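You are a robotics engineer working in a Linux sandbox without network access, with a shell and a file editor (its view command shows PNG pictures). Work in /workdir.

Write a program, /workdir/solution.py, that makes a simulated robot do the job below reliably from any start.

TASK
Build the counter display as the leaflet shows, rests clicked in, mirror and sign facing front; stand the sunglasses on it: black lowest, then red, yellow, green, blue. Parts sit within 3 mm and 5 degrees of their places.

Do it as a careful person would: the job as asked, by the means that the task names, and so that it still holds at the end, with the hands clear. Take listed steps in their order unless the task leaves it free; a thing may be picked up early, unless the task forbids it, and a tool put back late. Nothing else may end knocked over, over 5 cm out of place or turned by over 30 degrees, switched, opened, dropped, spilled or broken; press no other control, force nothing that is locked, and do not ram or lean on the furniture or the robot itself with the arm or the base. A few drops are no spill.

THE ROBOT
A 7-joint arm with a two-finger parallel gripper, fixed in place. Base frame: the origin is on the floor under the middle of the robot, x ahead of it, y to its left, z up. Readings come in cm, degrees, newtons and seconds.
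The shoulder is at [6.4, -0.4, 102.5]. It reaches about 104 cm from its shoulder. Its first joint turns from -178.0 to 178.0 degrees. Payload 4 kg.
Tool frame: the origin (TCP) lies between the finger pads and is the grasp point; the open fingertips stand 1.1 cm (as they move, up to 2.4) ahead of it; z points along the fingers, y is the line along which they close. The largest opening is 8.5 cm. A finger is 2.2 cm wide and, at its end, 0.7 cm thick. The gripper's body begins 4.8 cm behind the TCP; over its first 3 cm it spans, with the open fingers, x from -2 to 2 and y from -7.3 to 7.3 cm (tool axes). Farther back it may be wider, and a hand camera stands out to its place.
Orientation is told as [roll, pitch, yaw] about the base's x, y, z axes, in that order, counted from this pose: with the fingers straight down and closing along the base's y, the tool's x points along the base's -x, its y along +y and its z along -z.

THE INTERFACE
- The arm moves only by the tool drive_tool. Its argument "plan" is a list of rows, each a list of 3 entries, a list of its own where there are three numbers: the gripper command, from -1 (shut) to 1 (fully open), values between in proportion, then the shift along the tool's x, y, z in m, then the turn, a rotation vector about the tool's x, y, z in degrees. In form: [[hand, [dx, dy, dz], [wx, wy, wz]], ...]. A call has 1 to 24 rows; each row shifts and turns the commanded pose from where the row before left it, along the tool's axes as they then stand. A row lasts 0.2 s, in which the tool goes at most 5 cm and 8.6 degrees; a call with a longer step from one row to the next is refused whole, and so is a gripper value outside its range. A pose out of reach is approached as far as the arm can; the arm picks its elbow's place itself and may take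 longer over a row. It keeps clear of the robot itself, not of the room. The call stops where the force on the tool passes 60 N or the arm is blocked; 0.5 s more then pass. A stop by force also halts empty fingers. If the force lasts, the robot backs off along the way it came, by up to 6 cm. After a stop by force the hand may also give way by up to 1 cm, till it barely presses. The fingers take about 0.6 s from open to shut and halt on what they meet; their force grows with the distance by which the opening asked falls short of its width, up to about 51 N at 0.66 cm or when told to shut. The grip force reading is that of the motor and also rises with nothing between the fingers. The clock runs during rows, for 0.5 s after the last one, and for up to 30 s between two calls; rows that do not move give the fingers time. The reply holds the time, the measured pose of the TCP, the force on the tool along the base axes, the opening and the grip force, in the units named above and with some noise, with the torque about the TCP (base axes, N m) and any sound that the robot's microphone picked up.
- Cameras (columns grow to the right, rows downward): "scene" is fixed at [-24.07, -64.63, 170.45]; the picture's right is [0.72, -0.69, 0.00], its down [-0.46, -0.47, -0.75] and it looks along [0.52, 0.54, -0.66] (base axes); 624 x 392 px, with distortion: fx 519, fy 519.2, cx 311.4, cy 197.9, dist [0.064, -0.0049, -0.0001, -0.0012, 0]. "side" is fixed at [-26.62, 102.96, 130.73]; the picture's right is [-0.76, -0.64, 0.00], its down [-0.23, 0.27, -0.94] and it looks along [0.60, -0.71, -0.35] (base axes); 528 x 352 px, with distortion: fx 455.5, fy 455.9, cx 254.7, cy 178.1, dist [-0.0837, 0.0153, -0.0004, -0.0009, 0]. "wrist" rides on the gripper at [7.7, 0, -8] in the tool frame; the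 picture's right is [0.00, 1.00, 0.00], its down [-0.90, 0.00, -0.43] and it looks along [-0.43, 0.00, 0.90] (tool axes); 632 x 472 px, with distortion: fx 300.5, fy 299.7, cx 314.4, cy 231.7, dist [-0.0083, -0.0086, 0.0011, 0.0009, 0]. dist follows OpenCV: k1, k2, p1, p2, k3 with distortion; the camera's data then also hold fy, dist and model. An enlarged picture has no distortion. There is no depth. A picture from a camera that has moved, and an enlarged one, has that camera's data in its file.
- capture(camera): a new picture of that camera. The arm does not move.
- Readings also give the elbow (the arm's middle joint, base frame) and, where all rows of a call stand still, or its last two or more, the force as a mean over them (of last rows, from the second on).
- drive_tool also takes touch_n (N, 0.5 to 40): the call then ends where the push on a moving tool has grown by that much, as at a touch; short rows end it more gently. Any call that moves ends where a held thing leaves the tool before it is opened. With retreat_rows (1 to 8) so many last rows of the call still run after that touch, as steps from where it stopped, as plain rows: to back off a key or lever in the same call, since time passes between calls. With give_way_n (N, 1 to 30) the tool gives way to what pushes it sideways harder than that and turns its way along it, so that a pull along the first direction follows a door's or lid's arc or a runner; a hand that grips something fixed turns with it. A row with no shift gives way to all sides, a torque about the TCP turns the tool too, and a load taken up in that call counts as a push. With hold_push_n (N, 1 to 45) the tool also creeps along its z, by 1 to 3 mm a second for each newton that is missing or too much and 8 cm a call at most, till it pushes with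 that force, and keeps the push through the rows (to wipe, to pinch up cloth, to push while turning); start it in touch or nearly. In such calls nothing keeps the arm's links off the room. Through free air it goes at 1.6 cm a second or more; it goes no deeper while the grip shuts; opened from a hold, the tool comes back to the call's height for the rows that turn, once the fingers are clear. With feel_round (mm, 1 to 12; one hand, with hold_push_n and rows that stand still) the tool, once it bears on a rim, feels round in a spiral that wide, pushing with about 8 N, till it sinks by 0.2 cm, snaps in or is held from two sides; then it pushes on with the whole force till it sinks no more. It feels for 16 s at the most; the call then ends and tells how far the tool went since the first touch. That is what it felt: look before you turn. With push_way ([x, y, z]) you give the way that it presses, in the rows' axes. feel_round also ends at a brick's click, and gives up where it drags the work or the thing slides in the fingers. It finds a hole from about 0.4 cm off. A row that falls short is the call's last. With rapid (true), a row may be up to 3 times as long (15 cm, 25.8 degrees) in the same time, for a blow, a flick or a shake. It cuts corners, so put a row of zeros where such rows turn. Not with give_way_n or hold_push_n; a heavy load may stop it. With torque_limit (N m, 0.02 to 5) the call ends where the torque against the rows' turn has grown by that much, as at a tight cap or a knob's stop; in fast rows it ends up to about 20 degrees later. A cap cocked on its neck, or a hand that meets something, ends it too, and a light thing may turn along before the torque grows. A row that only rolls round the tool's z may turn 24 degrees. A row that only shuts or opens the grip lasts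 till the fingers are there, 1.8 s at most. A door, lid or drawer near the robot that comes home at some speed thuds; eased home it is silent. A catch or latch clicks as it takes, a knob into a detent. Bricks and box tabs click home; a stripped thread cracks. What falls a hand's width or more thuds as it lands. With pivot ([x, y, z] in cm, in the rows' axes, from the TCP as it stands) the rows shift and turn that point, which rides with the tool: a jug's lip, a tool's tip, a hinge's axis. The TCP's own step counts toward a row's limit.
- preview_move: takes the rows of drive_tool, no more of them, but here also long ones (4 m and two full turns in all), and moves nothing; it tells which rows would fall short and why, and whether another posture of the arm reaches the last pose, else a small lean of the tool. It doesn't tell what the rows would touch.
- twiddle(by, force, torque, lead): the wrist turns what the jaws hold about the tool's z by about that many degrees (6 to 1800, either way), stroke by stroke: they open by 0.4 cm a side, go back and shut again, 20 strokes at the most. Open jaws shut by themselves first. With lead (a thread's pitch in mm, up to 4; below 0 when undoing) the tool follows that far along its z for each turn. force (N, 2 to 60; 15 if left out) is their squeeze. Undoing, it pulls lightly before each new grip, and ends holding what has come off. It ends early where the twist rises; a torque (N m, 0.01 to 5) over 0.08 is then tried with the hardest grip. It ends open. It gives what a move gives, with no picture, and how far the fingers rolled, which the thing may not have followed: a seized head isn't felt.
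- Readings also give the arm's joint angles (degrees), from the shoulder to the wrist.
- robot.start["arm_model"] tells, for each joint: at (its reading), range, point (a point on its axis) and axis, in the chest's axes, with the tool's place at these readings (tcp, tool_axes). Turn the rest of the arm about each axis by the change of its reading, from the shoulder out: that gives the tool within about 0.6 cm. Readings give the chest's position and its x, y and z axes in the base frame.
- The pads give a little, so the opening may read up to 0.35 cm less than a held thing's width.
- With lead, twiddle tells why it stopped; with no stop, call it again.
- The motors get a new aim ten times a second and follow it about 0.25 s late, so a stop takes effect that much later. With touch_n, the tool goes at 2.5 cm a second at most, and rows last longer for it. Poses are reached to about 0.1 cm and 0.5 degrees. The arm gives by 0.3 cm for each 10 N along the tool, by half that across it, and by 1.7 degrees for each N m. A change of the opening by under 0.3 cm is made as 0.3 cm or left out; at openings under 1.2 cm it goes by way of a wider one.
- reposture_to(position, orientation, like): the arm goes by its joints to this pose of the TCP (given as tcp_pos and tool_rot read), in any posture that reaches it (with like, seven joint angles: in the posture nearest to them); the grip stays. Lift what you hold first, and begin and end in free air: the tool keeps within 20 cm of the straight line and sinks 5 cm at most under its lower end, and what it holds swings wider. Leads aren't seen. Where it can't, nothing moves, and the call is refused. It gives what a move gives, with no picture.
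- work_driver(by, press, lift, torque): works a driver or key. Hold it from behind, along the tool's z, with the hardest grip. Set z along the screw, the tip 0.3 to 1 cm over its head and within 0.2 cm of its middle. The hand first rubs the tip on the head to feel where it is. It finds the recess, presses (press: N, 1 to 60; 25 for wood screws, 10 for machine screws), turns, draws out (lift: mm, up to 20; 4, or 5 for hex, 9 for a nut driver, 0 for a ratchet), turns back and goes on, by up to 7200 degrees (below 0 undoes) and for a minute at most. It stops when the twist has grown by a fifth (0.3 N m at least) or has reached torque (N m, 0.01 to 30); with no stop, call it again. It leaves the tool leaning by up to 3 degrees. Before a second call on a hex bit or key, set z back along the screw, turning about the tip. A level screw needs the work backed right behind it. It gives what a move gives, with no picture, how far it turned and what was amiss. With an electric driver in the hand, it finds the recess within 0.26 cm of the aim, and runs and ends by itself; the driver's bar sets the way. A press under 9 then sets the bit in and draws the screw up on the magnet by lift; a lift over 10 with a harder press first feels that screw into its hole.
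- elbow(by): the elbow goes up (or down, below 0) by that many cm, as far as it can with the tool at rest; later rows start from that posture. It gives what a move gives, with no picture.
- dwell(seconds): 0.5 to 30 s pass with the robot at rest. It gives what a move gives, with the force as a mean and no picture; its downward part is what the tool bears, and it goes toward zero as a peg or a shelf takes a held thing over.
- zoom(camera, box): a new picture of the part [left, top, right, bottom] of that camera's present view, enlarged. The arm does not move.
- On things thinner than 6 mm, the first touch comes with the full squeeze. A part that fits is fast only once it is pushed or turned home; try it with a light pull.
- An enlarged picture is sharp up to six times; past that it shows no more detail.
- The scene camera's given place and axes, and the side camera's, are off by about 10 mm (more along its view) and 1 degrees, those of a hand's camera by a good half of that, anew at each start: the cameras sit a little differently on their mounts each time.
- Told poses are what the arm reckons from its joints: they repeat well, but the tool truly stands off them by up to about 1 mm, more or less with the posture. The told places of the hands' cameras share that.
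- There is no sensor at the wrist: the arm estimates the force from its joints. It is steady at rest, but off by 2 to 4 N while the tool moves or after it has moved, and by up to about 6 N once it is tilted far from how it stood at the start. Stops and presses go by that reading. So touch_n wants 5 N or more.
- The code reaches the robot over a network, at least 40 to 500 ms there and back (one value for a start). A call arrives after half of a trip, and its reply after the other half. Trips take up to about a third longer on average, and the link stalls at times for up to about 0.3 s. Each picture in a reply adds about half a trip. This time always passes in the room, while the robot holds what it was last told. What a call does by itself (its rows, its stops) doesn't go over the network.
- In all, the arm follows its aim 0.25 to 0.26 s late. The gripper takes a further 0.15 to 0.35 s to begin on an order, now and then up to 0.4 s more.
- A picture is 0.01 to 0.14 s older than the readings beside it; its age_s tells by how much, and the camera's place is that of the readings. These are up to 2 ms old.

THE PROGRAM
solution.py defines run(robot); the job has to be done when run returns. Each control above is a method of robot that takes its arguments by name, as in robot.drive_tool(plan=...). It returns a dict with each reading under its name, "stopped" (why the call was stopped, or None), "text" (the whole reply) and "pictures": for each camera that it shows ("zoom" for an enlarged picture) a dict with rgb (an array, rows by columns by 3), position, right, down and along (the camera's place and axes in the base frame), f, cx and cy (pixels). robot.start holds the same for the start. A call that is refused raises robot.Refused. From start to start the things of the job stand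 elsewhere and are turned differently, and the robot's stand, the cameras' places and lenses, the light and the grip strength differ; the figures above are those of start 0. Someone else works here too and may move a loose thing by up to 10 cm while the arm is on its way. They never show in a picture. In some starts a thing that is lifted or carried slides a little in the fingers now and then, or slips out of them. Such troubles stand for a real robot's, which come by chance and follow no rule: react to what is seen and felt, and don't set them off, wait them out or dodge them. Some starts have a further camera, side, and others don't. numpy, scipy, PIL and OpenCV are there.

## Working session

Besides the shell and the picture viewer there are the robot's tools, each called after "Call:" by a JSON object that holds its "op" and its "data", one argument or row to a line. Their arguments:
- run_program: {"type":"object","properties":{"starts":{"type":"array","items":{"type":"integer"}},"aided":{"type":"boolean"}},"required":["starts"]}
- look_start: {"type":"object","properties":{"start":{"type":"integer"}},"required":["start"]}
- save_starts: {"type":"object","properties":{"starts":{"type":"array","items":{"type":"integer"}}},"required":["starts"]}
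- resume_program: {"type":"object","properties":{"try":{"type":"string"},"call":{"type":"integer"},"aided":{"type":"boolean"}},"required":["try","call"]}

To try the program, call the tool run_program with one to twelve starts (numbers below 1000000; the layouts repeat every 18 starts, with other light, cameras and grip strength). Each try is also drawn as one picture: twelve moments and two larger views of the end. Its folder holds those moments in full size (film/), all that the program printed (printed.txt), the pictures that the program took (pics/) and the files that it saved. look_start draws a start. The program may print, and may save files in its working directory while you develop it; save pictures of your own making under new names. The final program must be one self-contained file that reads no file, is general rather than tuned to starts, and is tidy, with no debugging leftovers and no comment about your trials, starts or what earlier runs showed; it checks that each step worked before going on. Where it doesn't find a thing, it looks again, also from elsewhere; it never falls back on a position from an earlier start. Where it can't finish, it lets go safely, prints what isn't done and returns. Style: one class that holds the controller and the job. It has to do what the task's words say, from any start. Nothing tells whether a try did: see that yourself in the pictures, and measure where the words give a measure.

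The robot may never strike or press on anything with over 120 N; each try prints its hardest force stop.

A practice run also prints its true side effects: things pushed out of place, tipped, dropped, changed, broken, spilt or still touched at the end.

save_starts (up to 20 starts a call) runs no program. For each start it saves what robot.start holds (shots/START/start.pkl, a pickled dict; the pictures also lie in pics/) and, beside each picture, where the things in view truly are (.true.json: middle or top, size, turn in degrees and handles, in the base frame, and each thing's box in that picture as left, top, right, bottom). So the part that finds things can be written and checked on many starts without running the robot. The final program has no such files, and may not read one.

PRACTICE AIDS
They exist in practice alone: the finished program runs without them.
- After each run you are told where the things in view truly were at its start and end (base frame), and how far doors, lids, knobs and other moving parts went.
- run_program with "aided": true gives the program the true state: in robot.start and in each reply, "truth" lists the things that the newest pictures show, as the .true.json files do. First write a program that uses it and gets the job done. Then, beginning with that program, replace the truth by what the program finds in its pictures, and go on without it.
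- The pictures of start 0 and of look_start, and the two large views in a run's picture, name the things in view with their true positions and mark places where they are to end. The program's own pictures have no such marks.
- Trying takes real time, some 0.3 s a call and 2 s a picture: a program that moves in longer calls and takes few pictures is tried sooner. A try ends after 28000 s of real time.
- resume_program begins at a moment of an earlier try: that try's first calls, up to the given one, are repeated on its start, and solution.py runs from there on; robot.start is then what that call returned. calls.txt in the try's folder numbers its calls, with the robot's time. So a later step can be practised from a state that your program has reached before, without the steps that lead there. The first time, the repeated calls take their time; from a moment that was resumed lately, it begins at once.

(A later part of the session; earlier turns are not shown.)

```bash
cd /workdir && cat src/c_vis.py src/d_ctl.py
```

```text
# ---------------------------------------------------------------------------- vision

CELL = 0.25
CORNERS = np.array(list(itertools.product((-1, 1), (-1, 1), (-1, 1), [1])))
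INNER = np.array(list(itertools.product((-0.6, 0, 0.6), repeat=3)))
RIMS = np.linspace(*box_edges(-1, 1, -1, 1, -1, 1).swapaxes(0, 1), 9).reshape(-1, 3)


def camera_pose(picture):
    axes = np.array([picture["right"], picture["down"], picture["along"]]).T
    pose = shift(*picture["position"])
    pose[:3, :3] = Rotation.from_matrix(axes).as_matrix()
    return pose


def make_view(picture, camera, robot):
    """A pinhole picture, ready for measuring, with the boxes of the robot that may be in it."""
    told = camera_pose(picture)
    smooth = cv2.GaussianBlur(picture["rgb"].astype(np.float32), (0, 0), 0.8)
    lines = cv2.blur(smooth, (1, 5))
    grain = np.median(np.linalg.norm(lines[:, 2:] - lines[:, :-2], axis=2)) / 2
    return Record(rgb=picture["rgb"], smooth=smooth, grain=grain, told=told, pose=told @ camera.mount,
                  f=picture["f"], centre=np.array([picture["cx"], picture["cy"]]), robot=robot, camera=camera)


def tones(rgb):
    """Brightness, redness and yellowness as logarithms. Shadows hardly change the last two, and
    highlights on wood hardly change the redness."""
    red, green, blue = np.moveaxis(np.log(rgb + 6), -1, 0)
    return np.stack([(red + green + blue) / 3, red - 1.5 * green + 0.5 * blue, green - blue], -1)


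def likeness(rgb, tint, wood):
    """How well colours match a tint, from 0 to 1."""
    relative = tones(rgb) - wood
    inside = [np.minimum(relative - span[0::2], span[1::2] - relative) / (0.3, 0.04, 0.1) for span in tint]
    return np.clip(np.min(inside, -1).max(0) + 0.5, 0, 1)


def project(view, points):
    """Pixels and depths of points."""
    local = (points - view.pose[:3, 3]) @ view.pose[:3, :3]
    depth = np.maximum(local[..., 2], 0.1)
    return local[..., :2] / depth[..., None] * view.f + view.centre, depth


def in_picture(view, pixels, border=3):
    size = np.array(view.rgb.shape[1::-1])
    return ((pixels > border) & (pixels < size - 1 - border)).all(-1)


def sample(image, pixels):
    return cv2.remap(image, pixels.astype(np.float32), None, cv2.INTER_LINEAR,
                     borderMode=cv2.BORDER_REPLICATE)


def visible(view, points, solids):
    pixels, depth = project(view, points)
    seen = in_picture(view, pixels) & (depth > 3)
    seen[seen] = ~hidden(view.pose[:3, 3], points[seen], np.concatenate([solids, view.robot]))
    return seen


def edge_samples(view, shape, pose, solids, spacing=6):
    """Points on the visible edges of a shape, in its frame, with their edges' directions."""
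    ends, depth = project(view, apply(pose, shape.edges))
    length = np.linalg.norm(ends[:, 1] - ends[:, 0], axis=1)
    counts = np.where((length > 5) & (depth > 1).any(1), np.clip(length / spacing, 1, 250), 0)
    counts = counts.astype(int)
    edge = np.repeat(np.arange(len(counts)), counts)
    share = (np.arange(len(edge)) - np.repeat(np.cumsum(counts) - counts, counts) + 0.5)
    way = shape.edges[edge, 1] - shape.edges[edge, 0]
    points = shape.edges[edge, 0] + way * (share / counts[edge])[:, None]
    seen = visible(view, apply(pose, points), solids)
    return points[seen], way[seen] / np.linalg.norm(way[seen], axis=1, keepdims=True)


def edge_candidates(view, shape, pose, solids, reach):
    """For points on a shape's edges, the picture's edges within reach that border on its tint."""
    points, ways = edge_samples(view, shape, pose, solids)
    if not len(points):
        return None
    pixels, depth = project(view, apply(pose, points))
    along = project(view, apply(pose, points + 0.01 * ways))[0] - pixels
    along /= np.maximum(np.linalg.norm(along, axis=1, keepdims=True), 1e-9)
    across = along[:, ::-1] * (-1, 1)
    span = int(np.clip(reach * view.f / np.median(depth), 3, 70)) + 3
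    steps = np.arange(-span, span + 1)
    line = pixels[:, None] + steps[:, None] * across[:, None]
    profile = sum(sample(view.smooth, line + offset * along[:, None])
                  for offset in (-2.4, -1.2, 0, 1.2, 2.4)) / 5
    slope = np.linalg.norm(profile[:, 3:-1] - profile[:, 1:-3], axis=2) / 2
    before, here, after = slope[:, :-2], slope[:, 1:-1], slope[:, 2:]
    contrast = (here - 2 * view.grain) / (profile[:, 3:-3].mean(2) + 25)
    peak = (here > before) & (here >= after) & (contrast > 0.008)
    offsets = steps[3:-3] + 0.5 * (before - after) / np.minimum(before - 2 * here + after, -1e-9)
    strength = np.where(peak, np.clip(contrast / 0.08, 0.05, 1) ** 0.7, 0)
    if view.camera.wood is not None:
        match = likeness(profile, shape.tint, view.camera.wood)
        left, right = np.maximum(match[:, :-6], match[:, 1:-5]), np.maximum(match[:, 5:-1], match[:, 6:])
        eye, aside = view.pose[:3, 3], across @ view.pose[:3, :2].T * (2 * depth / view.f)[:, None]
        body = [hidden(eye, 2 * (apply(pose, points) + way) - eye, pose @ shape.solids, 0)[:, None]
                for way in (-aside, aside)]
        outline = np.where(body[0], left * (1 - 0.75 * right), right * (1 - 0.75 * left))
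        strength *= 0.04 + 0.96 * np.where(body[0] == body[1], np.maximum(left, right), outline)
    return Record(view=view, points=points, pixels=pixels, across=across, strength=strength,
                  offsets=np.where(peak, offsets, 0), scale=depth / view.f)


def edge_pull(found, pose, blur):
    """Normal equations for a small move of the shape (first six) and of the camera (last six),
    and for each edge point how well an edge of the picture bears it out."""
    view = found.view
    world = apply(pose, found.points)
    pixels, depth = project(view, world)
    miss = found.offsets - ((pixels - found.pixels) * found.across).sum(1)[:, None]
    sigma = np.maximum(blur / found.scale, 0.9)[:, None]
    share = found.strength * np.exp(-0.5 * (miss / sigma) ** 2)
    share /= share.sum(1, keepdims=True) + 0.12
    weight = share.sum(1)
    normal = np.c_[found.across, -((pixels - view.centre) * found.across).sum(1) / view.f]
    own = normal @ view.pose[:3, :3].T @ pose[:3, :3]
    local = (world - view.pose[:3, 3]) @ view.pose[:3, :3]
    slopes = np.c_[own, np.cross(found.points, own), -normal, -np.cross(local, normal)]
    trust = 0.15 / (0.05 ** 2 + found.scale ** 2 + blur ** 2)
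    pull = (share * miss).sum(1) * depth / view.f
    return slopes.T @ (slopes * (weight * trust)[:, None]), slopes.T @ (pull * trust), weight, own


def twist(vector):
    return shift(*vector[:3]) @ spin(vector[3:])


def untwist(pose):
    return np.r_[pose[:3, 3], rotation_vector(pose)]


def stiffness(play, frame=np.eye(4)):
    """The information matrix of a guess that may be off by so many cm and degrees, along and
    about the axes of a frame that is given in the guess's own."""
    back = inverse(frame)
    change = np.kron(np.eye(2), back[:3, :3])
    change[:3, 3:] = np.cross(back[:3, 3], back[:3, :3].T).T
    return change.T @ np.diag(1 / np.r_[play[:3], np.radians(play[3:])] ** 2) @ change


def level_stiffness(play, shape, pose):
    """The same, with the play counted along level axes through the middle of the shape."""
    middle = apply(pose, shape.edges.reshape(-1, 3)).mean(0)
    return stiffness(play, inverse(pose) @ shift(*middle))


def gather(views, shapes, pose, solids, reach):
    solids = np.concatenate([solids] + [pose @ shape.solids for shape in shapes])
    found = [edge_candidates(view, shape, pose, solids, reach) for view in views for shape in shapes]
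    return [item for item in found if item]


def fit(views, shapes, guess, prior, solids, reach=0.4):
    """The pose near the guess at which the shapes' edges lie on those of the pictures, with the
    share of visible edge that was found and the number of visible edge points."""
    pose = guess
    for distance in (reach, min(reach, max(reach / 2.5, 0.2)), 0.1):
        found = gather(views, shapes, pose, solids, distance)
        if not found:
            return Record(pose=guess, support=0.0, weakest=0.0, count=0)
        for blur in np.geomspace(distance / 2, distance / 5, 6):
            pulls = [edge_pull(item, pose, blur) for item in found]
            information = prior + sum(pull[0][:6, :6] for pull in pulls)
            push = sum(pull[1][:6] for pull in pulls) - prior @ untwist(inverse(guess) @ pose)
            pose = pose @ twist(np.linalg.solve(information, push))
    weights, normals = (np.concatenate([pull[index] for pull in pulls]) for index in (2, 3))
    normals /= np.linalg.norm(normals, axis=1, keepdims=True)
    weakest = eigvalsh(normals.T * weights @ normals + 2 * weights.mean() * np.eye(3),
                       normals.T @ normals + 2 * np.eye(3))[0]
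    return Record(pose=pose, support=weights.mean(), weakest=weakest, count=len(weights))


def best_of(finds):
    return max(finds, key=lambda found: found.support + found.weakest)


def hunt(views, shape, pose, prior, solids, tries=30):
    """The best of many fits that begin anywhere within the prior's play round a pose."""
    draws = np.random.default_rng(0).multivariate_normal(np.zeros(6), np.linalg.inv(prior), tries)
    return best_of(fit(views, [shape], pose @ twist(draw), prior, solids, 0.8) for draw in draws)


def calibrate(views, shapes, guess, solids, mount, reaches, rise):
    """Finds the camera's true seat on the hand, and the pose of level shapes whose height is
    known to within rise, from several views."""
    pose, pulls = guess, []
    prior = np.diag(1 / np.r_[5, 5, rise, np.radians([0.01, 0.01, 5]), [0.4] * 3, np.radians([0.6] * 3)] ** 2)
    for distance in reaches:
        for view in views:
            view.pose = view.told @ mount
        found = gather(views, shapes, pose, solids, distance)
        for blur in np.geomspace(distance / 2, distance / 5, 6):
            pulls = [edge_pull(item, pose, blur) for item in found]
            offset = np.r_[untwist(inverse(guess) @ pose), untwist(mount)]
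            step = np.linalg.solve(prior + sum(pull[0] for pull in pulls),
                                   sum(pull[1] for pull in pulls) - prior @ offset)
            pose, mount = pose @ twist(step[:6]), mount @ twist(step[6:])
            for view in views:
                view.pose = view.told @ mount
    return pose, mount, np.concatenate([pull[2] for pull in pulls] + [[0]]).mean()


def on_plane(view, pixels, height):
    """Where the rays through these pixels meet the level plane at this height."""
    rays = np.c_[(pixels - view.centre) / view.f, np.ones(len(pixels))] @ view.pose[:3, :3].T
    eye = view.pose[:3, 3]
    return eye + rays * ((height - eye[2]) / np.minimum(rays[:, 2], -0.05))[:, None]


def uncovered(view, solids):
    """A mask of the pixels that neither the solids nor the robot cover."""
    free = np.ones(view.rgb.shape[:2], np.uint8)
    for corners in np.concatenate([solids, view.robot])[:, :3] @ CORNERS.T:
        outline, distance = project(view, corners.T)
        if distance.min() > 1:
            cv2.fillConvexPoly(free, cv2.convexHull(outline.round().astype(np.int32)), 0)
    return free


def base_guesses(view):
    """Poses of the dark, colourless rectangles in a view that have the base's proportions."""
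    bright, _, yellow = np.moveaxis(tones(cv2.GaussianBlur(view.smooth, (0, 0), 1.5)), -1, 0)
    free = cv2.erode(uncovered(view, view.robot), np.ones((9, 9), np.uint8))
    eye, guesses = view.pose[:3, 3], []
    for darker, paler in itertools.product((0.35, 0.6, 0.85, 1.1), (0.12, 0.25)):
        mask = (bright < np.percentile(bright, 70) - darker) & (yellow < np.percentile(yellow, 90) - paler)
        mask = cv2.morphologyEx(mask * free, cv2.MORPH_OPEN, np.ones((9, 9), np.uint8))
        for contour in cv2.findContours(mask, cv2.RETR_EXTERNAL, cv2.CHAIN_APPROX_NONE)[0]:
            pixels = contour[:, 0].astype(float)
            if cv2.contourArea(contour) < 3000 or not in_picture(view, pixels).all():
                continue
            flat = on_plane(view, pixels, eye[2] - 50)[:, :2].astype(np.float32)
            middle, size, angle = cv2.minAreaRect(flat)
            if not 1.35 < max(size) / min(size) < 1.75 or cv2.contourArea(flat) < 0.8 * np.prod(size):
                continue
            angle = (angle + (90 if size[0] < size[1] else 0) + 90) % 180 - 90
            centre = eye + (np.r_[middle, eye[2] - 50] - eye) * np.sqrt(29 * 19 / np.prod(size))
            guesses.append(shift(*centre) @ turn("z", angle) @ inverse(BASE_SEAT))
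    return guesses


def plan_view(views, frame, height, tint, solids):
    """A map of how well the level plane at this height in the frame matches the tint, leaving out
    what the solids hide or cover. Gives the map, the weights and the place of each cell."""
    cells = np.stack(np.meshgrid(np.arange(-26, 22, CELL), np.arange(-52, 52, CELL), [height],
                                 indexing="ij"), -1)[:, :, 0]
    total, weight = np.zeros((2,) + cells.shape[:2], np.float32)
    for view in views:
        pixels, depth = project(view, apply(frame, cells))
        seen = sample(uncovered(view, solids), pixels) * in_picture(view, pixels) * (view.f / depth) ** 2
        total += seen * likeness(sample(view.smooth, pixels), tint, view.camera.wood)
        weight += seen
    return total / np.maximum(weight, 1e-6), weight > 0, cells


def flat_guesses(views, frame, shape, stances, solids, limit):
    """Poses at which a part that lies on the frame's floor would fill a patch of its tint."""
    peaks = []
    for stance in stances:
        corners = (stance @ shape.solids)[:, :3] @ CORNERS.T
        match, seen, cells = plan_view(views, frame, 0.55 * corners[:, 2].max(), shape.tint, solids)
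        match = np.where(seen, match, 0.25).astype(np.float32)
        radius = np.linalg.norm(corners[:, :2], axis=1).max()
        half = int(radius / CELL) + 4
        best, angles = np.zeros_like(match), np.zeros_like(match)
        for angle in np.linspace(0, 360, 4 * int(2.5 * radius + 2), endpoint=False):
            inside = np.zeros((2 * half + 1,) * 2, np.uint8)
            for box in turn("z", angle)[:2, :3] @ corners:
                outline = (16 * (box.T[:, ::-1] / CELL + half)).astype(np.int32)
                cv2.fillConvexPoly(inside, cv2.convexHull(outline), 1, shift=4)
            ring = cv2.dilate(inside, np.ones((5, 5), np.uint8)) - inside
            score = cv2.filter2D(match, -1, inside / inside.sum() - 0.6 * ring / ring.sum())
            angles[score > best] = angle
            best = np.maximum(best, score)
        top = (best == cv2.dilate(best, np.ones((9, 9), np.uint8))) & (best > 0.3)
        peaks += [(best[cell], frame @ shift(*cells[cell][:2], 0) @ turn("z", angles[cell]), stance)
                  for cell in zip(*np.nonzero(top))]
    peaks.sort(key=lambda peak: -peak[0])
    return [[spot @ turn("z", flip) @ stance for flip in (0, 180)] for _, spot, stance in peaks[:limit]]


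def colours_at(view, points):
< truncated lines 291-320 >
...+ depths)[borne], bounds=[(-3, 3), (-0.6, 0.6), (-0.6, 0.6)])
    rise, along_x, along_y = result.x if result.success else (0, 0, 0)
    return shift(0, 0, rise) @ about(middle, spin(np.arctan([along_y, -along_x, 0]))) @ pose


def filling(views, shape, pose, solids):
    """How well the pictures show the shape's tint where its body would be."""
    points = np.concatenate([apply(pose @ box, INNER) for box in shape.solids])
    bulk = np.repeat(np.abs(np.linalg.det(shape.solids)), len(INNER))
    total = weight = 0.0
    for view in views:
        seen = visible(view, points, solids)
        total += tint_at(view, points[seen], shape.tint) @ bulk[seen]
        weight += bulk[seen].sum()
    return total / max(weight, 1e-9)


# ---------------------------------------------------------------------------- the job


class DisplayBuilder:
    """Drives the arm, keeps track of the parts by sight, and builds the display."""

    def __init__(self, robot):
        self.robot = robot
        self.heard = ""
        self.read(robot.start)
        self.opening = self.width
        self.arm = robot.start["arm_model"]
        self.chest = shift(*robot.start["chest position"])
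        self.chest[:3, :3] = np.array(robot.start["chest axes"]).T
        points = apply(self.chest, self.arm["point"])
        self.shoulder = np.r_[points[0, :2], points[1, 2]]
        self.upper_arm = np.linalg.norm(points[3] - points[1])
        self.forearm = np.linalg.norm(points[5] - points[3])
        self.hand_length = np.linalg.norm(apply(self.chest, self.arm["tcp"]) - points[5])
        self.cameras = {name: Record(name=name, told=camera_pose(picture), mount=np.eye(4), wood=None,
                                     f=picture["f"], centre=np.array([picture["cx"], picture["cy"]]),
                                     size=np.array(picture["rgb"].shape[1::-1]))
                        for name, picture in robot.start["pictures"].items()}
        self.wrist = self.cameras.pop("wrist")
        self.wrist_seat = inverse(self.tool) @ self.wrist.told
        self.tray, self.base = Record(shape=TRAY, pose=None), Record(shape=BASE, pose=None)
        self.room = np.zeros((0, 4, 4))
        self.parts = []
        for name, number in PLACES:
            colour = GLASSES_ORDER[number] if name == "glasses" else None
            shape = Record(**vars(KINDS[name].shape))
            shape.tint = TINTS.get(colour, shape.tint)
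            self.parts.append(Record(name=name, colour=colour, kind=KINDS[name], shape=shape,
                                     pose=None, place=None, clicked=False, failed=[]))
        self.held = None
        self.built = {}
        self.doubt = None

    # ------------------------------------------------------------------------ the arm

    def read(self, reply):
        """Takes over the readings of a reply. Out of contact, the tool is where it is aimed."""
        self.tool = shift(*reply["tcp_pos"])
        self.tool[:3, :3] = Rotation.from_euler("xyz", reply["tool_rot"], degrees=True).as_matrix()
        self.aim = self.tool = self.tool @ DOWN
        self.width = reply["width"]
        self.force = np.array(reply["force"])
        self.joints = np.array(reply["joint angles"])
        self.elbow = np.array(reply["elbow"])
        self.stopped = reply.get("stopped")
        lines = reply.get("text", "").splitlines()
        self.fell_short = any(line.startswith("out of reach") for line in lines)
        self.heard += " ".join(line for line in lines if line.startswith("heard"))

    def posture(self, poses):
        """For tool poses, with the elbow up: the room left before the arm's limits (negative
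        where it can't get there), the wrist's bend and the last joint's angle."""
        poses = np.array(poses)
        way = poses[:, :3, 2]
        span = poses[:, :3, 3] - self.hand_length * way - self.shoulder
        length = np.linalg.norm(span, axis=1, keepdims=True)
        ahead = span / length
        up = (0, 0, 1) - ahead * ahead[:, 2:]
        up /= np.linalg.norm(up, axis=1, keepdims=True)
        near = (length ** 2 + self.upper_arm ** 2 - self.forearm ** 2) / (2 * length)
        elbow = near * ahead + np.sqrt(np.maximum(self.upper_arm ** 2 - near ** 2, 0)) * up
        forward = (elbow * span)[:, :2].sum(1) / np.linalg.norm(span[:, :2], axis=1)
        forearm = span - elbow
        forearm /= np.linalg.norm(forearm, axis=1, keepdims=True)
        bend = np.degrees(np.arccos(np.clip((forearm * way).sum(1), -1, 1)))
        roll = np.degrees(np.arctan2((forearm * poses[:, :3, 1]).sum(1),
                                     (forearm * poses[:, :3, 0]).sum(1)))
        room = np.min([self.upper_arm + self.forearm - 0.7 - length[:, 0], length[:, 0] - 27,
                       (112 - bend) / 2, (bend - 12) / 2, forward - 3], axis=0)
        return room, bend, roll

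    def eased(self, pose):
        """The pose, leaned about the TCP just enough to be in reach."""
        if self.posture([pose])[0][0] >= 0:
            return pose
        out = pose[:3, 3] - self.shoulder
        axis = np.cross(out, (0, 0, 1)) / np.linalg.norm(out[:2])
        angles = np.radians(sorted(np.arange(-40, 60, 0.5), key=abs))
        poses = np.tile(pose, (len(angles), 1, 1))
        poses[:, :3, :3] = Rotation.from_rotvec(angles[:, None] * axis).as_matrix() @ pose[:3, :3]
        return poses[np.argmax(np.minimum(self.posture(poses)[0], 0))]

    def run_rows(self, poses, **guards):
        """Leads the tool through the poses, one row each. Tells whether it went all the way."""
        grip = float(np.clip(self.opening / 4.25 - 1, -1, 1))
        poses = list(poses) + [poses[-1]]
        for first in range(0, len(poses), 24):
            batch = poses[first:first + 24]
            steps = [inverse(a) @ b for a, b in zip([self.aim] + batch, batch)]
            plan = [[grip, (step[:3, 3] / 100).tolist(), np.degrees(rotation_vector(step)).tolist()]
                    for step in steps]
            self.read(self.robot.drive_tool(plan=plan, **guards))
            if self.stopped or self.fell_short:
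                return False
            if first + 24 < len(poses):
                self.aim = batch[-1]
        return True

    def follow(self, path, pace=4.0, **guards):
        """Goes along a path of poses at this pace (cm a row), starting and ending gently."""
        path = [self.aim] + list(path)
        costs = [max(distance, angle / 1.8) for distance, angle in map(difference, path, path[1:])]
        marks = np.r_[0, np.cumsum(costs)]
        stops, done = [], 0.0
        while done < marks[-1] - 1e-6 or not stops:
            done = min(marks[-1], done + min(pace, 1.2 + done, 0.8 + (marks[-1] - done) / 2))
            stops.append(done)
        poses = []
        for stop in stops:
            index = int(np.clip(np.searchsorted(marks, stop) - 1, 0, len(costs) - 1))
            share = (stop - marks[index]) / costs[index] if costs[index] > 1e-9 else 1.0
            start, end = path[index], path[index + 1]
            pose = start @ spin(rotation_vector(inverse(start) @ end) * share)
            pose[:3, 3] = start[:3, 3] + (end[:3, 3] - start[:3, 3]) * share
            poses.append(pose)
        return self.run_rows(poses, **guards)

    def settle(self, pose):
        """Takes out what is left between the tool and a pose that it has been sent to."""
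        for _ in range(2):
            distance, angle = difference(self.tool, pose)
            if distance < 0.07 and angle < 0.3:
                break
            self.follow([pose], pace=1.0)

    def set_opening(self, opening):
        aim, self.opening = self.aim, opening
        if self.run_rows([aim]):
            self.aim = aim

    def joints_for(self, pose):
        """Joint angles that put the tool at this pose with the elbow up."""
        span = pose[:3, 3] - self.hand_length * pose[:3, 2] - self.shoulder
        _, bend, roll = self.posture([pose])
        length, a, b = np.linalg.norm(span), self.upper_arm, self.forearm
        lift = np.arccos(span[2] / length) - np.arccos((a * a + length ** 2 - b * b) / (2 * a * length))
        fold = np.pi - np.arccos((a * a + b * b - length ** 2) / (2 * a * b))
        return np.array([np.degrees(np.arctan2(span[1], span[0])), np.degrees(lift), 0,
                         np.degrees(fold), 0, bend[0], np.clip(roll[0], -170, 170)])

    def straighten(self, pose):
        """Goes to an upright pose in free air with the elbow up and the wrist unwound."""
        angles = Rotation.from_matrix((pose @ DOWN)[:3, :3]).as_euler("xyz", degrees=True)
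        try:
            self.read(self.robot.reposture_to(position=pose[:3, 3].tolist(), orientation=angles.tolist(),
                                              like=self.joints_for(pose).tolist()))
        except self.robot.Refused:
            self.travel(pose)

    def raise_elbow(self):
        """The elbow sags to one side as the hand turns; this brings it back up."""
        sag = self.shoulder[2] + self.upper_arm * np.cos(np.radians(self.joints_for(self.tool)[1])) - self.elbow[2]
        if sag > 2.5:
            with contextlib.suppress(self.robot.Refused):
                self.read(self.robot.elbow(by=float(sag)))

    def lift(self, height, **guards):
        return self.follow([self.eased(shift(0, 0, height) @ self.aim)], **guards)

    def unload(self, free):
        """Backs off until the tool bears no more than it did in free air."""
        for _ in range(4):
            load = self.force[2] - free[2]
            if load < 3.5:
                break
            self.lift((load - 1) / 24, pace=0.5)

    # ------------------------------------------------------------------------ the room

    def pose_of(self, thing):
        """A thing's pose is kept in the tool's frame while it is held."""
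        return self.tool @ thing.pose if thing is self.held else thing.pose

    def put(self, thing, pose):
        thing.pose = inverse(self.tool) @ pose if thing is self.held else pose

    def things(self, *without):
        """All things whose place is known, but for some."""
        return [thing for thing in [self.tray, self.base] + self.parts
                if thing.pose is not None and all(thing is not other for other in without)]

    def solids(self, *without):
        return np.concatenate([self.room] + [self.pose_of(thing) @ thing.shape.solids
                                             for thing in self.things(*without)])

    def gaps(self, poses, limit=2.0):
        """How far the hand, and what it holds, would be from everything else at these poses."""
        body = hand_boxes(max(self.width, self.opening))
        if self.held:
            body = np.concatenate([body, self.held.pose @ self.held.shape.solids])
        return clearance(np.array(poses)[:, None] @ body, self.solids(self.held), limit)

    def route(self, goal, height, back):
        """A path to the goal: up to a height, drawn back toward the robot, across, and down."""
        corners = [self.aim]
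        for pose in (self.aim, goal):
            if height or back:
                corners.append(shift(-back, 0, max(height - pose[2, 3], 0)) @ pose)
        corners.append(goal)
        best = None
        for extra in (0, 1, -1):
            path = []
            for index, (start, end) in enumerate(zip(corners, corners[1:])):
                turns = extra if index == len(corners) // 2 - 1 else 0
                distance, angle = difference(start, end)
                count = int(max(distance / 1.5, (angle + 360 * abs(turns)) / 5)) + 1
                path += glide(start, end, np.arange(1, count + 1) / count, turns)
            path = [self.eased(pose) for pose in path[:-1]] + [goal]
            roll = np.unwrap(np.r_[self.joints[6], self.posture([self.aim] + path)[2]], period=360)[1:]
            strain = np.abs(np.diff(roll)).sum() + 3 * max(abs(roll[-1]) - 165, 0)
            strain += 1000 * (np.abs(roll[1:]).max() > max(200, abs(roll[0]) + 5))
            if best is None or strain < best[0]:
                best = strain, path
            if strain < 120:
                break
        return best[1]

    def travel(self, goal):
        """Goes to the goal by the shortest of some routes that keeps clear of the room."""
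        ends = self.gaps([self.aim, goal])
        floor = (goal if self.tray.pose is None else self.tray.pose)[2, 3]
        low = max(self.aim[2, 3], goal[2, 3])
        choices = [(0, 0)] + sorted(((max(low, floor + 10) + rise, back) for rise in (0, 4, 9, 15, 22, 30)
                                     for back in (0, 6, 14)), key=lambda choice: choice[0] + 0.7 * choice[1])
        best = None
        for height, back in choices:
            path = self.route(goal, height, back)
            points = np.array(path)[:, :3, 3]
            wanted = np.minimum(ends[0] + 0.15 * np.linalg.norm(points - self.aim[:3, 3], axis=1),
                                ends[1] + 0.15 * np.linalg.norm(points - goal[:3, 3], axis=1))
            spare = (self.gaps(path) - np.minimum(wanted - 0.15, 1.8)).min()
            spare = min(spare, self.posture(path)[0].min() + 0.5)
            if best is None or spare > best[0]:
                best = spare, path
            if spare >= 0:
                break
        arrived = self.follow(best[1])
        if arrived and ends[1] > 1:
            self.raise_elbow()
        if arrived and max(np.divide(difference(self.tool, goal), (0.3, 1.0))) > 1:
            arrived = self.follow([goal])
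        return arrived

    # ------------------------------------------------------------------------ looking

    def look(self, points=None, margin=1.0, camera=None):
        """A picture, from the hand's camera if no other is named, enlarged to these points."""
        camera = camera or self.wrist
        body = self.tool @ grown(hand_boxes(self.width), 0.15)
        if camera is self.wrist:
            place, body = self.tool @ self.wrist_seat, body[:13]
        else:
            joints = [self.shoulder - (0, 0, 30), self.shoulder, self.elbow,
                      apply(self.tool, (0, 0, -self.hand_length))]
            place = camera.told
            body = np.concatenate([body] + [beam(*ends, 5.5) for ends in zip(joints, joints[1:])])
        size = camera.size
        low, extent = np.zeros(2), size.astype(float)
        if points is not None:
            pixels, depth = project(Record(pose=place @ camera.mount, **vars(camera)), np.reshape(points, (-1, 3)))
            border = (margin * camera.f / depth)[:, None]
            first = np.clip((pixels - border).min(0), 0, size)
            last = np.clip((pixels + border).max(0), 0, size)
            extent = size * np.clip(((last - first) / size).max(), 0.18, 1)
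            low = np.clip((first + last - extent) / 2, 0, size - extent)
        box = np.r_[low, low + extent].round().astype(int).tolist()
        return make_view(self.robot.zoom(camera=camera.name, box=box)["pictures"]["zoom"], camera, body)
```

```bash
cd /workdir && sed -n 1,380p src/e_job.py
```

```text
    def look_from(self, target, extent, distance, heading, lean=(0, 0)):
        """Takes the camera to a free place at this distance from a point, with about this lean of
        the tool, and pictures a box of this half size round the point."""
        sight = np.radians(7)
        spot = self.wrist_seat[:3, 3] + distance * np.array([-np.sin(sight), 0, np.cos(sight)])
        changes = sorted(itertools.product(range(-40, 41, 5), repeat=2), key=np.linalg.norm)
        poses = np.array([turn("x", lean[0] + a) @ turn("y", lean[1] + b) @ turn("z", heading) @ DOWN
                          for a, b in changes])
        poses[:, :3, 3] = target - poses[:, :3, :3] @ spot
        merit = np.minimum(self.posture(poses)[0], 1) + self.gaps(poses, 3)
        self.travel(poses[np.argmax(merit.round(1))])
        return self.look(target + CORNERS[:, :3] * extent)

    def look_round(self, spot, extent, distance):
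        """Pictures of a spot from three sides."""
        heading = 90 * round(attitude(self.aim)[1] / 90)
        return [self.look_from(spot, extent, distance, heading, lean) for lean in ((22, -5), (0, -32), (-22, -5))]

    def overview(self):
        """Pictures of the whole tray, each zone from two sides."""
        zones = (((-2, -31, 1), (19, 12, 2), 36, -270, (-8, 5)), ((0, 0, 2), (16, 12, 1), 40, -270, (-15, -10)),
                 ((-2, -31, 1), (19, 12, 2), 36, -180, (5, -22)), ((-2, 29, 1), (19, 13, 1), 36, -180, (0, -25)),
                 ((-3, 29, 1), (20, 13, 1), 36, -90, (8, 12)), ((0, 0, 2), (16, 12, 1), 40, -90, (15, -10)))
        return [self.look_from(apply(self.tray.pose, target), *rest) for target, *rest in zones]

    def outline(self, thing, pose):
        return (pose @ thing.shape.solids @ CORNERS.T)[:, :3].swapaxes(1, 2).reshape(-1, 3)

    def look_at(self, part, *poses, margin=1.5, camera=None):
        """A picture enlarged to the part at these poses."""
        return self.look(np.concatenate([self.outline(part, pose) for pose in poses]), margin, camera)

    def steadied(self, view, play, reach, *without):
        """Corrects a fixed camera's pose by the things whose places are known. Gives the fit."""
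        shapes = [moved(thing.shape, thing.pose) for thing in self.things(self.held, *without)]
        cover = np.concatenate([self.room] + [self.pose_of(thing) @ thing.shape.solids for thing in without])
        found = fit([view], shapes, np.eye(4), stiffness(play, view.pose), cover, reach)
        view.pose = inverse(found.pose) @ view.pose
        return found

    def far_views(self, part, *poses):
        """Pictures of a part from those fixed cameras that can make out its surroundings."""
        views = [self.look_at(part, *poses, margin=5, camera=camera) for camera in self.cameras.values()]
        fits = [self.steadied(view, (0.15, 0.15, 0.1, 0.01, 0.01, 0.05), 0.4, part) for view in views]
        return [view for view, found in zip(views, fits) if found.support > 0.3 and found.count > 100]

    # ------------------------------------------------------------------------ the survey

    def set_kit(self, base, tray):
        """Takes over the poses of the base and the tray, with the parts in their holders."""
        self.base.pose, self.tray.pose = levelled(base), levelled(tray)
        self.room = self.tray.pose @ SURROUNDINGS
        for name, known in KINDS.items():
            for part, home in zip([part for part in self.parts if part.name == name], known.homes):
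                part.pose = self.tray.pose @ home

    def find_base(self):
        """Looks for the base from high up, from one place after another. Gives the view."""
        height = self.shoulder[2] + 10
        self.lift(max(height + 4 - self.tool[2, 3], 0))
        self.straighten(shift(46, 10, height + 3) @ turn("z", -180) @ DOWN)
        for x, y in ((52, 10), (52, -12), (52, 32), (62, 10), (42, 20)):
            self.travel(self.eased(shift(x, y, height) @ turn("z", -180) @ turn("y", 20) @ DOWN))
            view = self.look()
            prior = stiffness([3, 3, 3, 0.3, 0.3, 5])
            fits = [fit([view], [BASE], guess, prior, self.room, 1.5)
                    for guess in base_guesses(view)]
            best = max(fits, key=lambda found: found.support, default=None)
            if best and best.support > 0.5:
                self.set_kit(best.pose, best.pose)
                return view
        return None

    def learn_colour(self, views):
        """Notes how the tray's wood looks to the camera of these views."""
        grid = apply(self.tray.pose, list(itertools.product(range(-16, 16), range(-39, 40), [0])))
        colours = np.concatenate([colours_at(view, grid[visible(view, grid, self.solids())]) for view in views])
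        views[0].camera.wood = np.median(tones(colours), axis=0) if len(colours) > 100 else None

    def align(self, views, things, reaches, rise, tries=1):
        """Finds the true seat of the hand's camera together with the pose of the kit, from several
        first guesses if asked. Gives the share of the edges that is borne out."""
        frame, cover = self.base.pose, self.solids(*things)
        shapes = [moved(thing.shape, inverse(frame) @ thing.pose) for thing in things]
        draws = np.r_[np.zeros((1, 3)), np.random.default_rng(0).normal(0, 0.9, (tries - 1, 3))]
        results = [calibrate(views, shapes, shift(*draw) @ frame, cover, self.wrist.mount, reaches, rise)
                   for draw in draws]
        pose, self.wrist.mount, support = max(results, key=lambda result: result[2])
        for view in views:
            view.pose = view.told @ self.wrist.mount
        self.set_kit(pose, pose @ inverse(frame) @ self.tray.pose)
        return support

    def feel_base(self):
        """Takes the kit's height from a light touch of the shut fingertips on the base."""
        self.opening = 0.0
        spot = self.base.pose @ BASE_SEAT @ shift(-4, 0, tip_ahead(0)) @ turn("z", -90) @ DOWN
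        self.travel(shift(0, 0, 2.5) @ spot)
        for _ in range(4):
            height = self.tool[2, 3]
            self.follow([shift(0, 0, -2.5) @ spot], pace=0.4, touch_n=7)
            if height - self.tool[2, 3] < 0.15:
                break
        rise = shift(0, 0, self.tool[2, 3] - spot[2, 3])
        self.set_kit(rise @ self.base.pose, rise @ self.tray.pose)
        self.lift(4)

    def set_up_camera(self, camera):
        """Finds a fixed camera's true pose. Tells whether the camera can be used."""
        view = self.look(self.outline(self.tray, self.tray.pose), 4, camera)
        self.learn_colour([view])
        if camera.wood is None:
            return False
        pans = [spin(np.radians([tilt, pan, 0])) for tilt, pan in itertools.product(np.arange(-3.5, 3.6, 0.35), repeat=2)]
        view.pose = view.told @ pans[np.argmax(agreement(view, pans, self.things(), self.solids))]
        for reach in (1.5, 0.7):
            found = self.steadied(view, (1, 1, 1.5, 0.5, 0.5, 1), reach)
            self.learn_colour([view])
        camera.mount = inverse(view.told) @ view.pose
        return found.support > 0.3 and camera.wood is not None

    def survey(self):
        """Finds the kit, learns its colour and the cameras' true poses, and finds the parts.
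        Tells whether the pictures agree with all that."""
        self.wrist.mount, self.wrist.wood = np.eye(4), None
        first = self.find_base()
        if first is None:
            return False
        views, sides = self.overview() + [first], self.parts[:2]
        for tries in (8, 1):
            self.learn_colour(views)
            self.align(views, [self.base, self.tray] + sides, (2.0, 1.2, 0.6, 0.3), 3, tries)
        self.feel_base()
        self.align(views, [self.base], (0.6, 0.3), 0.003)
        play = stiffness((1, 1, 0.01, 0.01, 0.01, 2))
        self.set_kit(self.base.pose, fit(views, [TRAY], self.tray.pose, play, self.solids(self.tray), 1.0).pose)
        support = self.align(views, [self.base, self.tray], (0.3, 0.15, 0.1), 0.003)
        self.take_stock(views[:-1])
        self.lift(18)
        if support < 0.45 or sum(part.pose is None for part in self.parts) > 4:
            return False
        self.cameras = {name: camera for name, camera in self.cameras.items() if self.set_up_camera(camera)}
        return True

    # ------------------------------------------------------------------------ keeping track

    def sighting(self, views, part, pose, play, reach=0.5):
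        """Fits a part to the pictures near a pose; play counts along level axes."""
        prior, solids = level_stiffness(play, part.shape, pose), self.solids(part)
        return best_of(fit(views, [part.shape], pose, prior, solids, distance) for distance in (reach, 0.2))

    def borne_out(self, part, found, least=0.33):
        return found.support > least and found.weakest > part.kind.sure * found.support and found.count >= 20

    def recognise(self, views, part, pose, reach=0.5):
        """Takes the part to be near this pose if the pictures bear that out."""
        tilt = 1.5 if part.name in ("glasses", "mirror", "sign") else 0.5
        guesses = [pose, pose @ turn("z", 180)] if part.name == "shelf" else [pose]
        found = best_of(self.sighting(views, part, guess, (0.4, 0.4, 0.08, 0.5, tilt, 3), reach)
                        for guess in guesses)
        if self.borne_out(part, found):
            part.pose = found.pose
        return self.borne_out(part, found)

    def in_view(self, views, part, pose):
        """Tells whether the pictures would show most of the part at this pose."""
        points = np.concatenate([apply(pose @ box, INNER) for box in part.shape.solids])
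        return np.any([visible(view, points, self.solids(part)) for view in views], 0).mean() > 0.65

    def free_homes(self, part):
        others = [other.pose for other in self.parts
                  if other.name == part.name and other.pose is not None and other is not self.held]
        homes = [self.tray.pose @ home for home in part.kind.homes]
        return [home for home in homes if all(difference(home, pose)[0] > 1 for pose in others)]

    def lose(self, part):
        """Notes that it is no longer known where a part is."""
        self.doubt = self.outline(part, self.pose_of(part)).mean(0)
        self.built.pop(part.place, None)
        part.pose = part.place = None
        part.failed = []
        if part is self.held:
            self.held = None

    def take_stock(self, views):
        """Checks where the loose parts are, and searches the pictures for those that are not.
        Tells whether all of them are found."""
        loose = [part for part in self.parts if part.place is None and part is not self.held]
        for part in [part for part in loose if part.pose is not None and self.in_view(views, part, part.pose)
                     and not self.recognise(views, part, part.pose)]:
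            self.lose(part)
        for part in loose:
            if part.pose is None:
                any(self.recognise(views, part, home) for home in self.free_homes(part))
        for name in KINDS:
            missing = [part for part in loose if part.name == name and part.pose is None]
            if missing:
                self.search(views, missing)
        self.doubt = None
        return all(part.pose is not None for part in loose)

    def clear_doubt(self):
        """Looks closely at the place where something has gone amiss, and then all over the tray."""
        spot = np.r_[self.doubt[:2], self.tray.pose[2, 3] + 1]
        self.lift(5)
        views = self.look_round(spot, (13, 15, 1), 32)
        if not self.take_stock(views):
            self.take_stock(views + self.overview())

    def search(self, views, missing):
        """Looks for parts of one kind that lie somewhere on or by the tray."""
        part, solids = missing[0], self.solids()
        standing = self.solids(self.tray)[len(self.room):]
        finds = []
        for pair in flat_guesses(views, self.tray.pose, part.shape, part.kind.stances, standing, len(missing) + 7):
            fits = []
            for flat in pair:
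                fits.append(self.sighting(views, part, flat, (0.6, 0.6, 0.08, 0.3, 0.3, 8), 0.6))
                leaning = laid_down(part.shape, flat, solids, self.tray.pose[2, 3] + 3)
                if max(np.divide(difference(flat, leaning), (0.3, 2))) > 1:
                    fits.append(self.sighting(views, part, leaning, (0.8, 0.8, 0.4, 6, 6, 8), 0.9))
            found = best_of(fits)
            found.filling = filling(views, part.shape, found.pose, standing)
            if self.borne_out(part, found, 1.15 - found.filling) and found.filling > 0.7:
                finds.append(found)
        taken = np.zeros((0, 4, 4))
        for found in sorted(finds, key=lambda found: -found.support - found.filling):
            body = found.pose @ part.shape.solids
            if missing and clearance(body[None], taken)[0] > -0.4:
                missing.pop().pose = found.pose
                taken = np.concatenate([taken, body])

    def track_display(self, view, hosts, without):
        """Fits the base with all that stands on it to a picture, and then the hosts one by one."""
        members = [self.base] + [part for part in self.built.values() if part is not without]
        frame = self.base.pose
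        shapes = [moved(member.shape, inverse(frame) @ member.pose) for member in members]
        for play, reach in ((0.25, 0.5), (1.5, 2.0)):
            found = fit([view], shapes, frame, stiffness((play, play, 0.06, 0.03, 0.03, 1.5 * play)),
                        self.solids(*members), reach)
            if found.support > 0.4 and found.count > 30:
                break
        else:
            return False
        for member in members:
            member.pose = levelled(found.pose) @ inverse(frame) @ member.pose
        for host in hosts:
            found = fit([view], [host.shape], host.pose, stiffness(host.kind.slack), self.solids(host), 0.3)
            if found.support > 0.4:
                host.pose = found.pose
        return True

    def track_held(self, views):
        """Fits the held part to the pictures: it may have slid along the pads or turned between them."""
        part, pose, solids = self.held, self.pose_of(self.held), self.solids(self.held)
        give = 3 if part.name == "glasses" else 1
        tight, loose, wide = (
            stiffness((slide, 0.06 * give, slide / 2, 0.7 * give, twisting, 0.7 * give), inverse(part.pose))
            for slide, twisting in ((0.07, 1), (0.6, 5), (1.5, 10)))
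        firm, slid = fit(views, [part.shape], pose, tight, solids, 0.3), fit(views, [part.shape], pose, loose, solids, 1.0)
        found = slid if slid.support > firm.support + 0.04 else firm
        if not self.borne_out(part, found):
            found = hunt(views, part.shape, pose, wide, solids)
        if self.borne_out(part, found):
            self.put(part, found.pose)
        return self.borne_out(part, found)

    # ------------------------------------------------------------------------ planning

    def hosts(self, place):
        """The parts that carry the part of this place."""
        name, number = place
        if name in ("rest", "glasses"):
            return [self.built["shelf", number]]
        return [self.built["side", side] for side in (0, 1)] if name in ("shelf", "mirror") else []

    def seat(self, place):
        """Where the part of this place belongs."""
        name, number = place
        if name == "side":
            return self.base.pose @ BASE_SEAT @ shift(0.9, (8.2, -8.2)[number], -1.1)
        if name == "sign":
            return self.base.pose @ BASE_SEAT @ shift(-13.4, 0, -1.1)
        if name in ("rest", "glasses"):
            return self.hosts(place)[0].pose @ shift(-0.1 if name == "rest" else -0.55, 0, 0.9)
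        point = (12, 0, 14.8) if name == "mirror" else (STEP_RUN * number - 10.6, 0, STEP_RISE * number + 2.7)
        left, right = (apply(side.pose, point) for side in self.hosts(place))
        return shift(*(left + right) / 2) @ turn("z", np.degrees(np.arctan2(*(left - right)[:2] * (-1, 1))))

    def tool_for(self, part, grip, tilt, placing):
        """The tool's pose in the part's frame. A part that is set in tilts with the hand; one that
        is taken tilts as far as its holder lets it, and the pads make up the rest."""
        if placing:
            return about((0, 0, part.kind.nose), turn("y", -tilt)) @ grip.pose
        play = min(tilt, part.kind.play)
        return turn("y", -play) @ about(grip.contact, turn("y", play - tilt)) @ grip.pose

    def righted(self, grip, tilt):
        """Where a tilted hand, with the grip loosened, has pushed the part upright."""
        return shift(0.2 * (tilt > 3)) @ about(grip.contact, turn("y", -tilt)) @ grip.pose

    def access(self, part, pose, tilts=(0,), placing=False):
        """For each grip of the part at this pose: what it costs to have the hand there
        (infinite where it can't be), and the tilt to use."""
        known, obstacles = part.kind, self.solids(part)
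        choices = list(itertools.product(known.grips, tilts))
        tools = pose @ np.array([self.tool_for(part, *choice, placing) for choice in choices])
        pushed = placing and part.name == "mirror"
        last = pose @ np.array([self.righted(*choice) for choice in choices]) if pushed else tools
        rise = known.entry + 0.5 if placing else known.lift
        poses = np.stack([tools, shift(0, 0, rise) @ tools, last, last @ shift(0, 0, -2)], 1)
        room, _, roll = (value.reshape(-1, 4) for value in self.posture(poses.reshape(-1, 4, 4)))
        costs = (np.tile(np.subtract(tilts, tilts[0]), len(known.grips)) ** 2 / (30 if placing else 12)
                 + np.maximum(1 - room[:, :2].min(1), 0) + np.maximum(np.abs(roll[:, 0]) - 160, 0) / 8)
        costs[room[:, :2].min(1) < 0] = np.inf
        openings = np.array([grip.width + (min(grip.spread, 0.9) if placing else grip.spread) for grip, _ in choices])
        for opening in set(openings):
            chosen = (openings == opening) & np.isfinite(costs)
            if chosen.any():
                bodies = poses[chosen].reshape(-1, 1, 4, 4) @ hand_boxes(opening)
                fingers, rest = (clearance(body, obstacles, 0.8).reshape(-1, 4).min(1)
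                                 for body in (bodies[:, :4], bodies[:, 4:]))
                costs[chosen] += np.where((fingers < 0.03) | (rest < 0.15), np.inf,
                                          15 * np.maximum(0.25 - fingers, 0) + 25 * (0.8 - rest) ** 2)
        costs = costs.reshape(len(known.grips), -1)
        return costs.min(1), np.array(tilts)[costs.argmin(1)]

    def stages(self, part):
        """Poses at which a part can be set down to be gripped anew."""
        poses = [home @ turn("z", flip) for home in self.free_homes(part)
                 for flip in ((0, 180) if part.name == "rest" else (0,))]
        solids = self.solids(part)
        tops = solids[:, 2, 3] + np.abs(solids[:, 2, :3]).sum(1)
        obstacles = solids[tops > self.tray.pose[2, 3] + 0.2]
        spots = [self.tray.pose @ shift(x, y, 0) for x in range(-15, 10, 3) for y in (25, 29, 33)]
        spots.sort(key=lambda spot: difference(spot, self.tray.pose @ shift(-3, 29))[0])
        for yaw, stance in itertools.product(range(0, 360, 45), part.kind.stances):
            lying = np.array(spots) @ turn("z", yaw) @ stance
            gaps = clearance(lying[:, None] @ part.shape.solids, obstacles, 4.0)
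            if gaps.max() > 0.5:
                poses.append(lying[np.argmax(gaps.round(1))])
        return poses

    def plan(self, part, place, staged):
        """The first move of the cheapest way to bring a part to its place, or None."""
        known = part.kind
        own = np.array([grip.cost + 6 * sum(grip is other for other in part.failed) for grip in known.grips])
        taking, pick_tilts = self.access(part, part.pose, known.pick_tilts)
        stages = [None] + (self.stages(part) if staged else [])
        setting = [self.access(part, self.seat(place), known.place_tilts, True)]
        setting += [self.access(part, pose) for pose in stages[1:]]
        costs = np.array([cost for cost, _ in setting])
        costs[0] += [0 if grip.final else 25 for grip in known.grips]
        onward = np.r_[0, np.full(len(stages) - 1, np.inf)]
        for _ in range(2):
            hops = (own + costs[:, None] + costs).min(2) + 12 + onward
            onward[1:] = hops.min(1)[1:]
        totals = own + taking + costs + onward[:, None]
        stage, grip = np.unravel_index(np.argmin(totals), totals.shape)
        if not np.isfinite(totals[stage, grip]):
            return None
        return Record(part=part, grip=known.grips[grip], cost=totals[stage, grip], pick_tilt=pick_tilts[grip],
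                      place_tilt=setting[stage][1][grip], stage=stages[stage], place=None if stage else place)

    def choose(self, place):
        """The best next move toward filling a place."""
        name, number = place
        parts = [self.built[place]] if place in self.built else [
            part for part in self.parts if part.name == name and part.place is None
            and part.pose is not None and part.colour in (None, GLASSES_ORDER[number])]
        for staged in (False, True):
            moves = [move for move in (self.plan(part, place, staged) for part in parts) if move]
            best = min(moves, key=lambda move: move.cost, default=None)
            if best and (staged or best.grip.final):
                return best
        return None

    # ------------------------------------------------------------------------ handling

    def approach(self, move):
```

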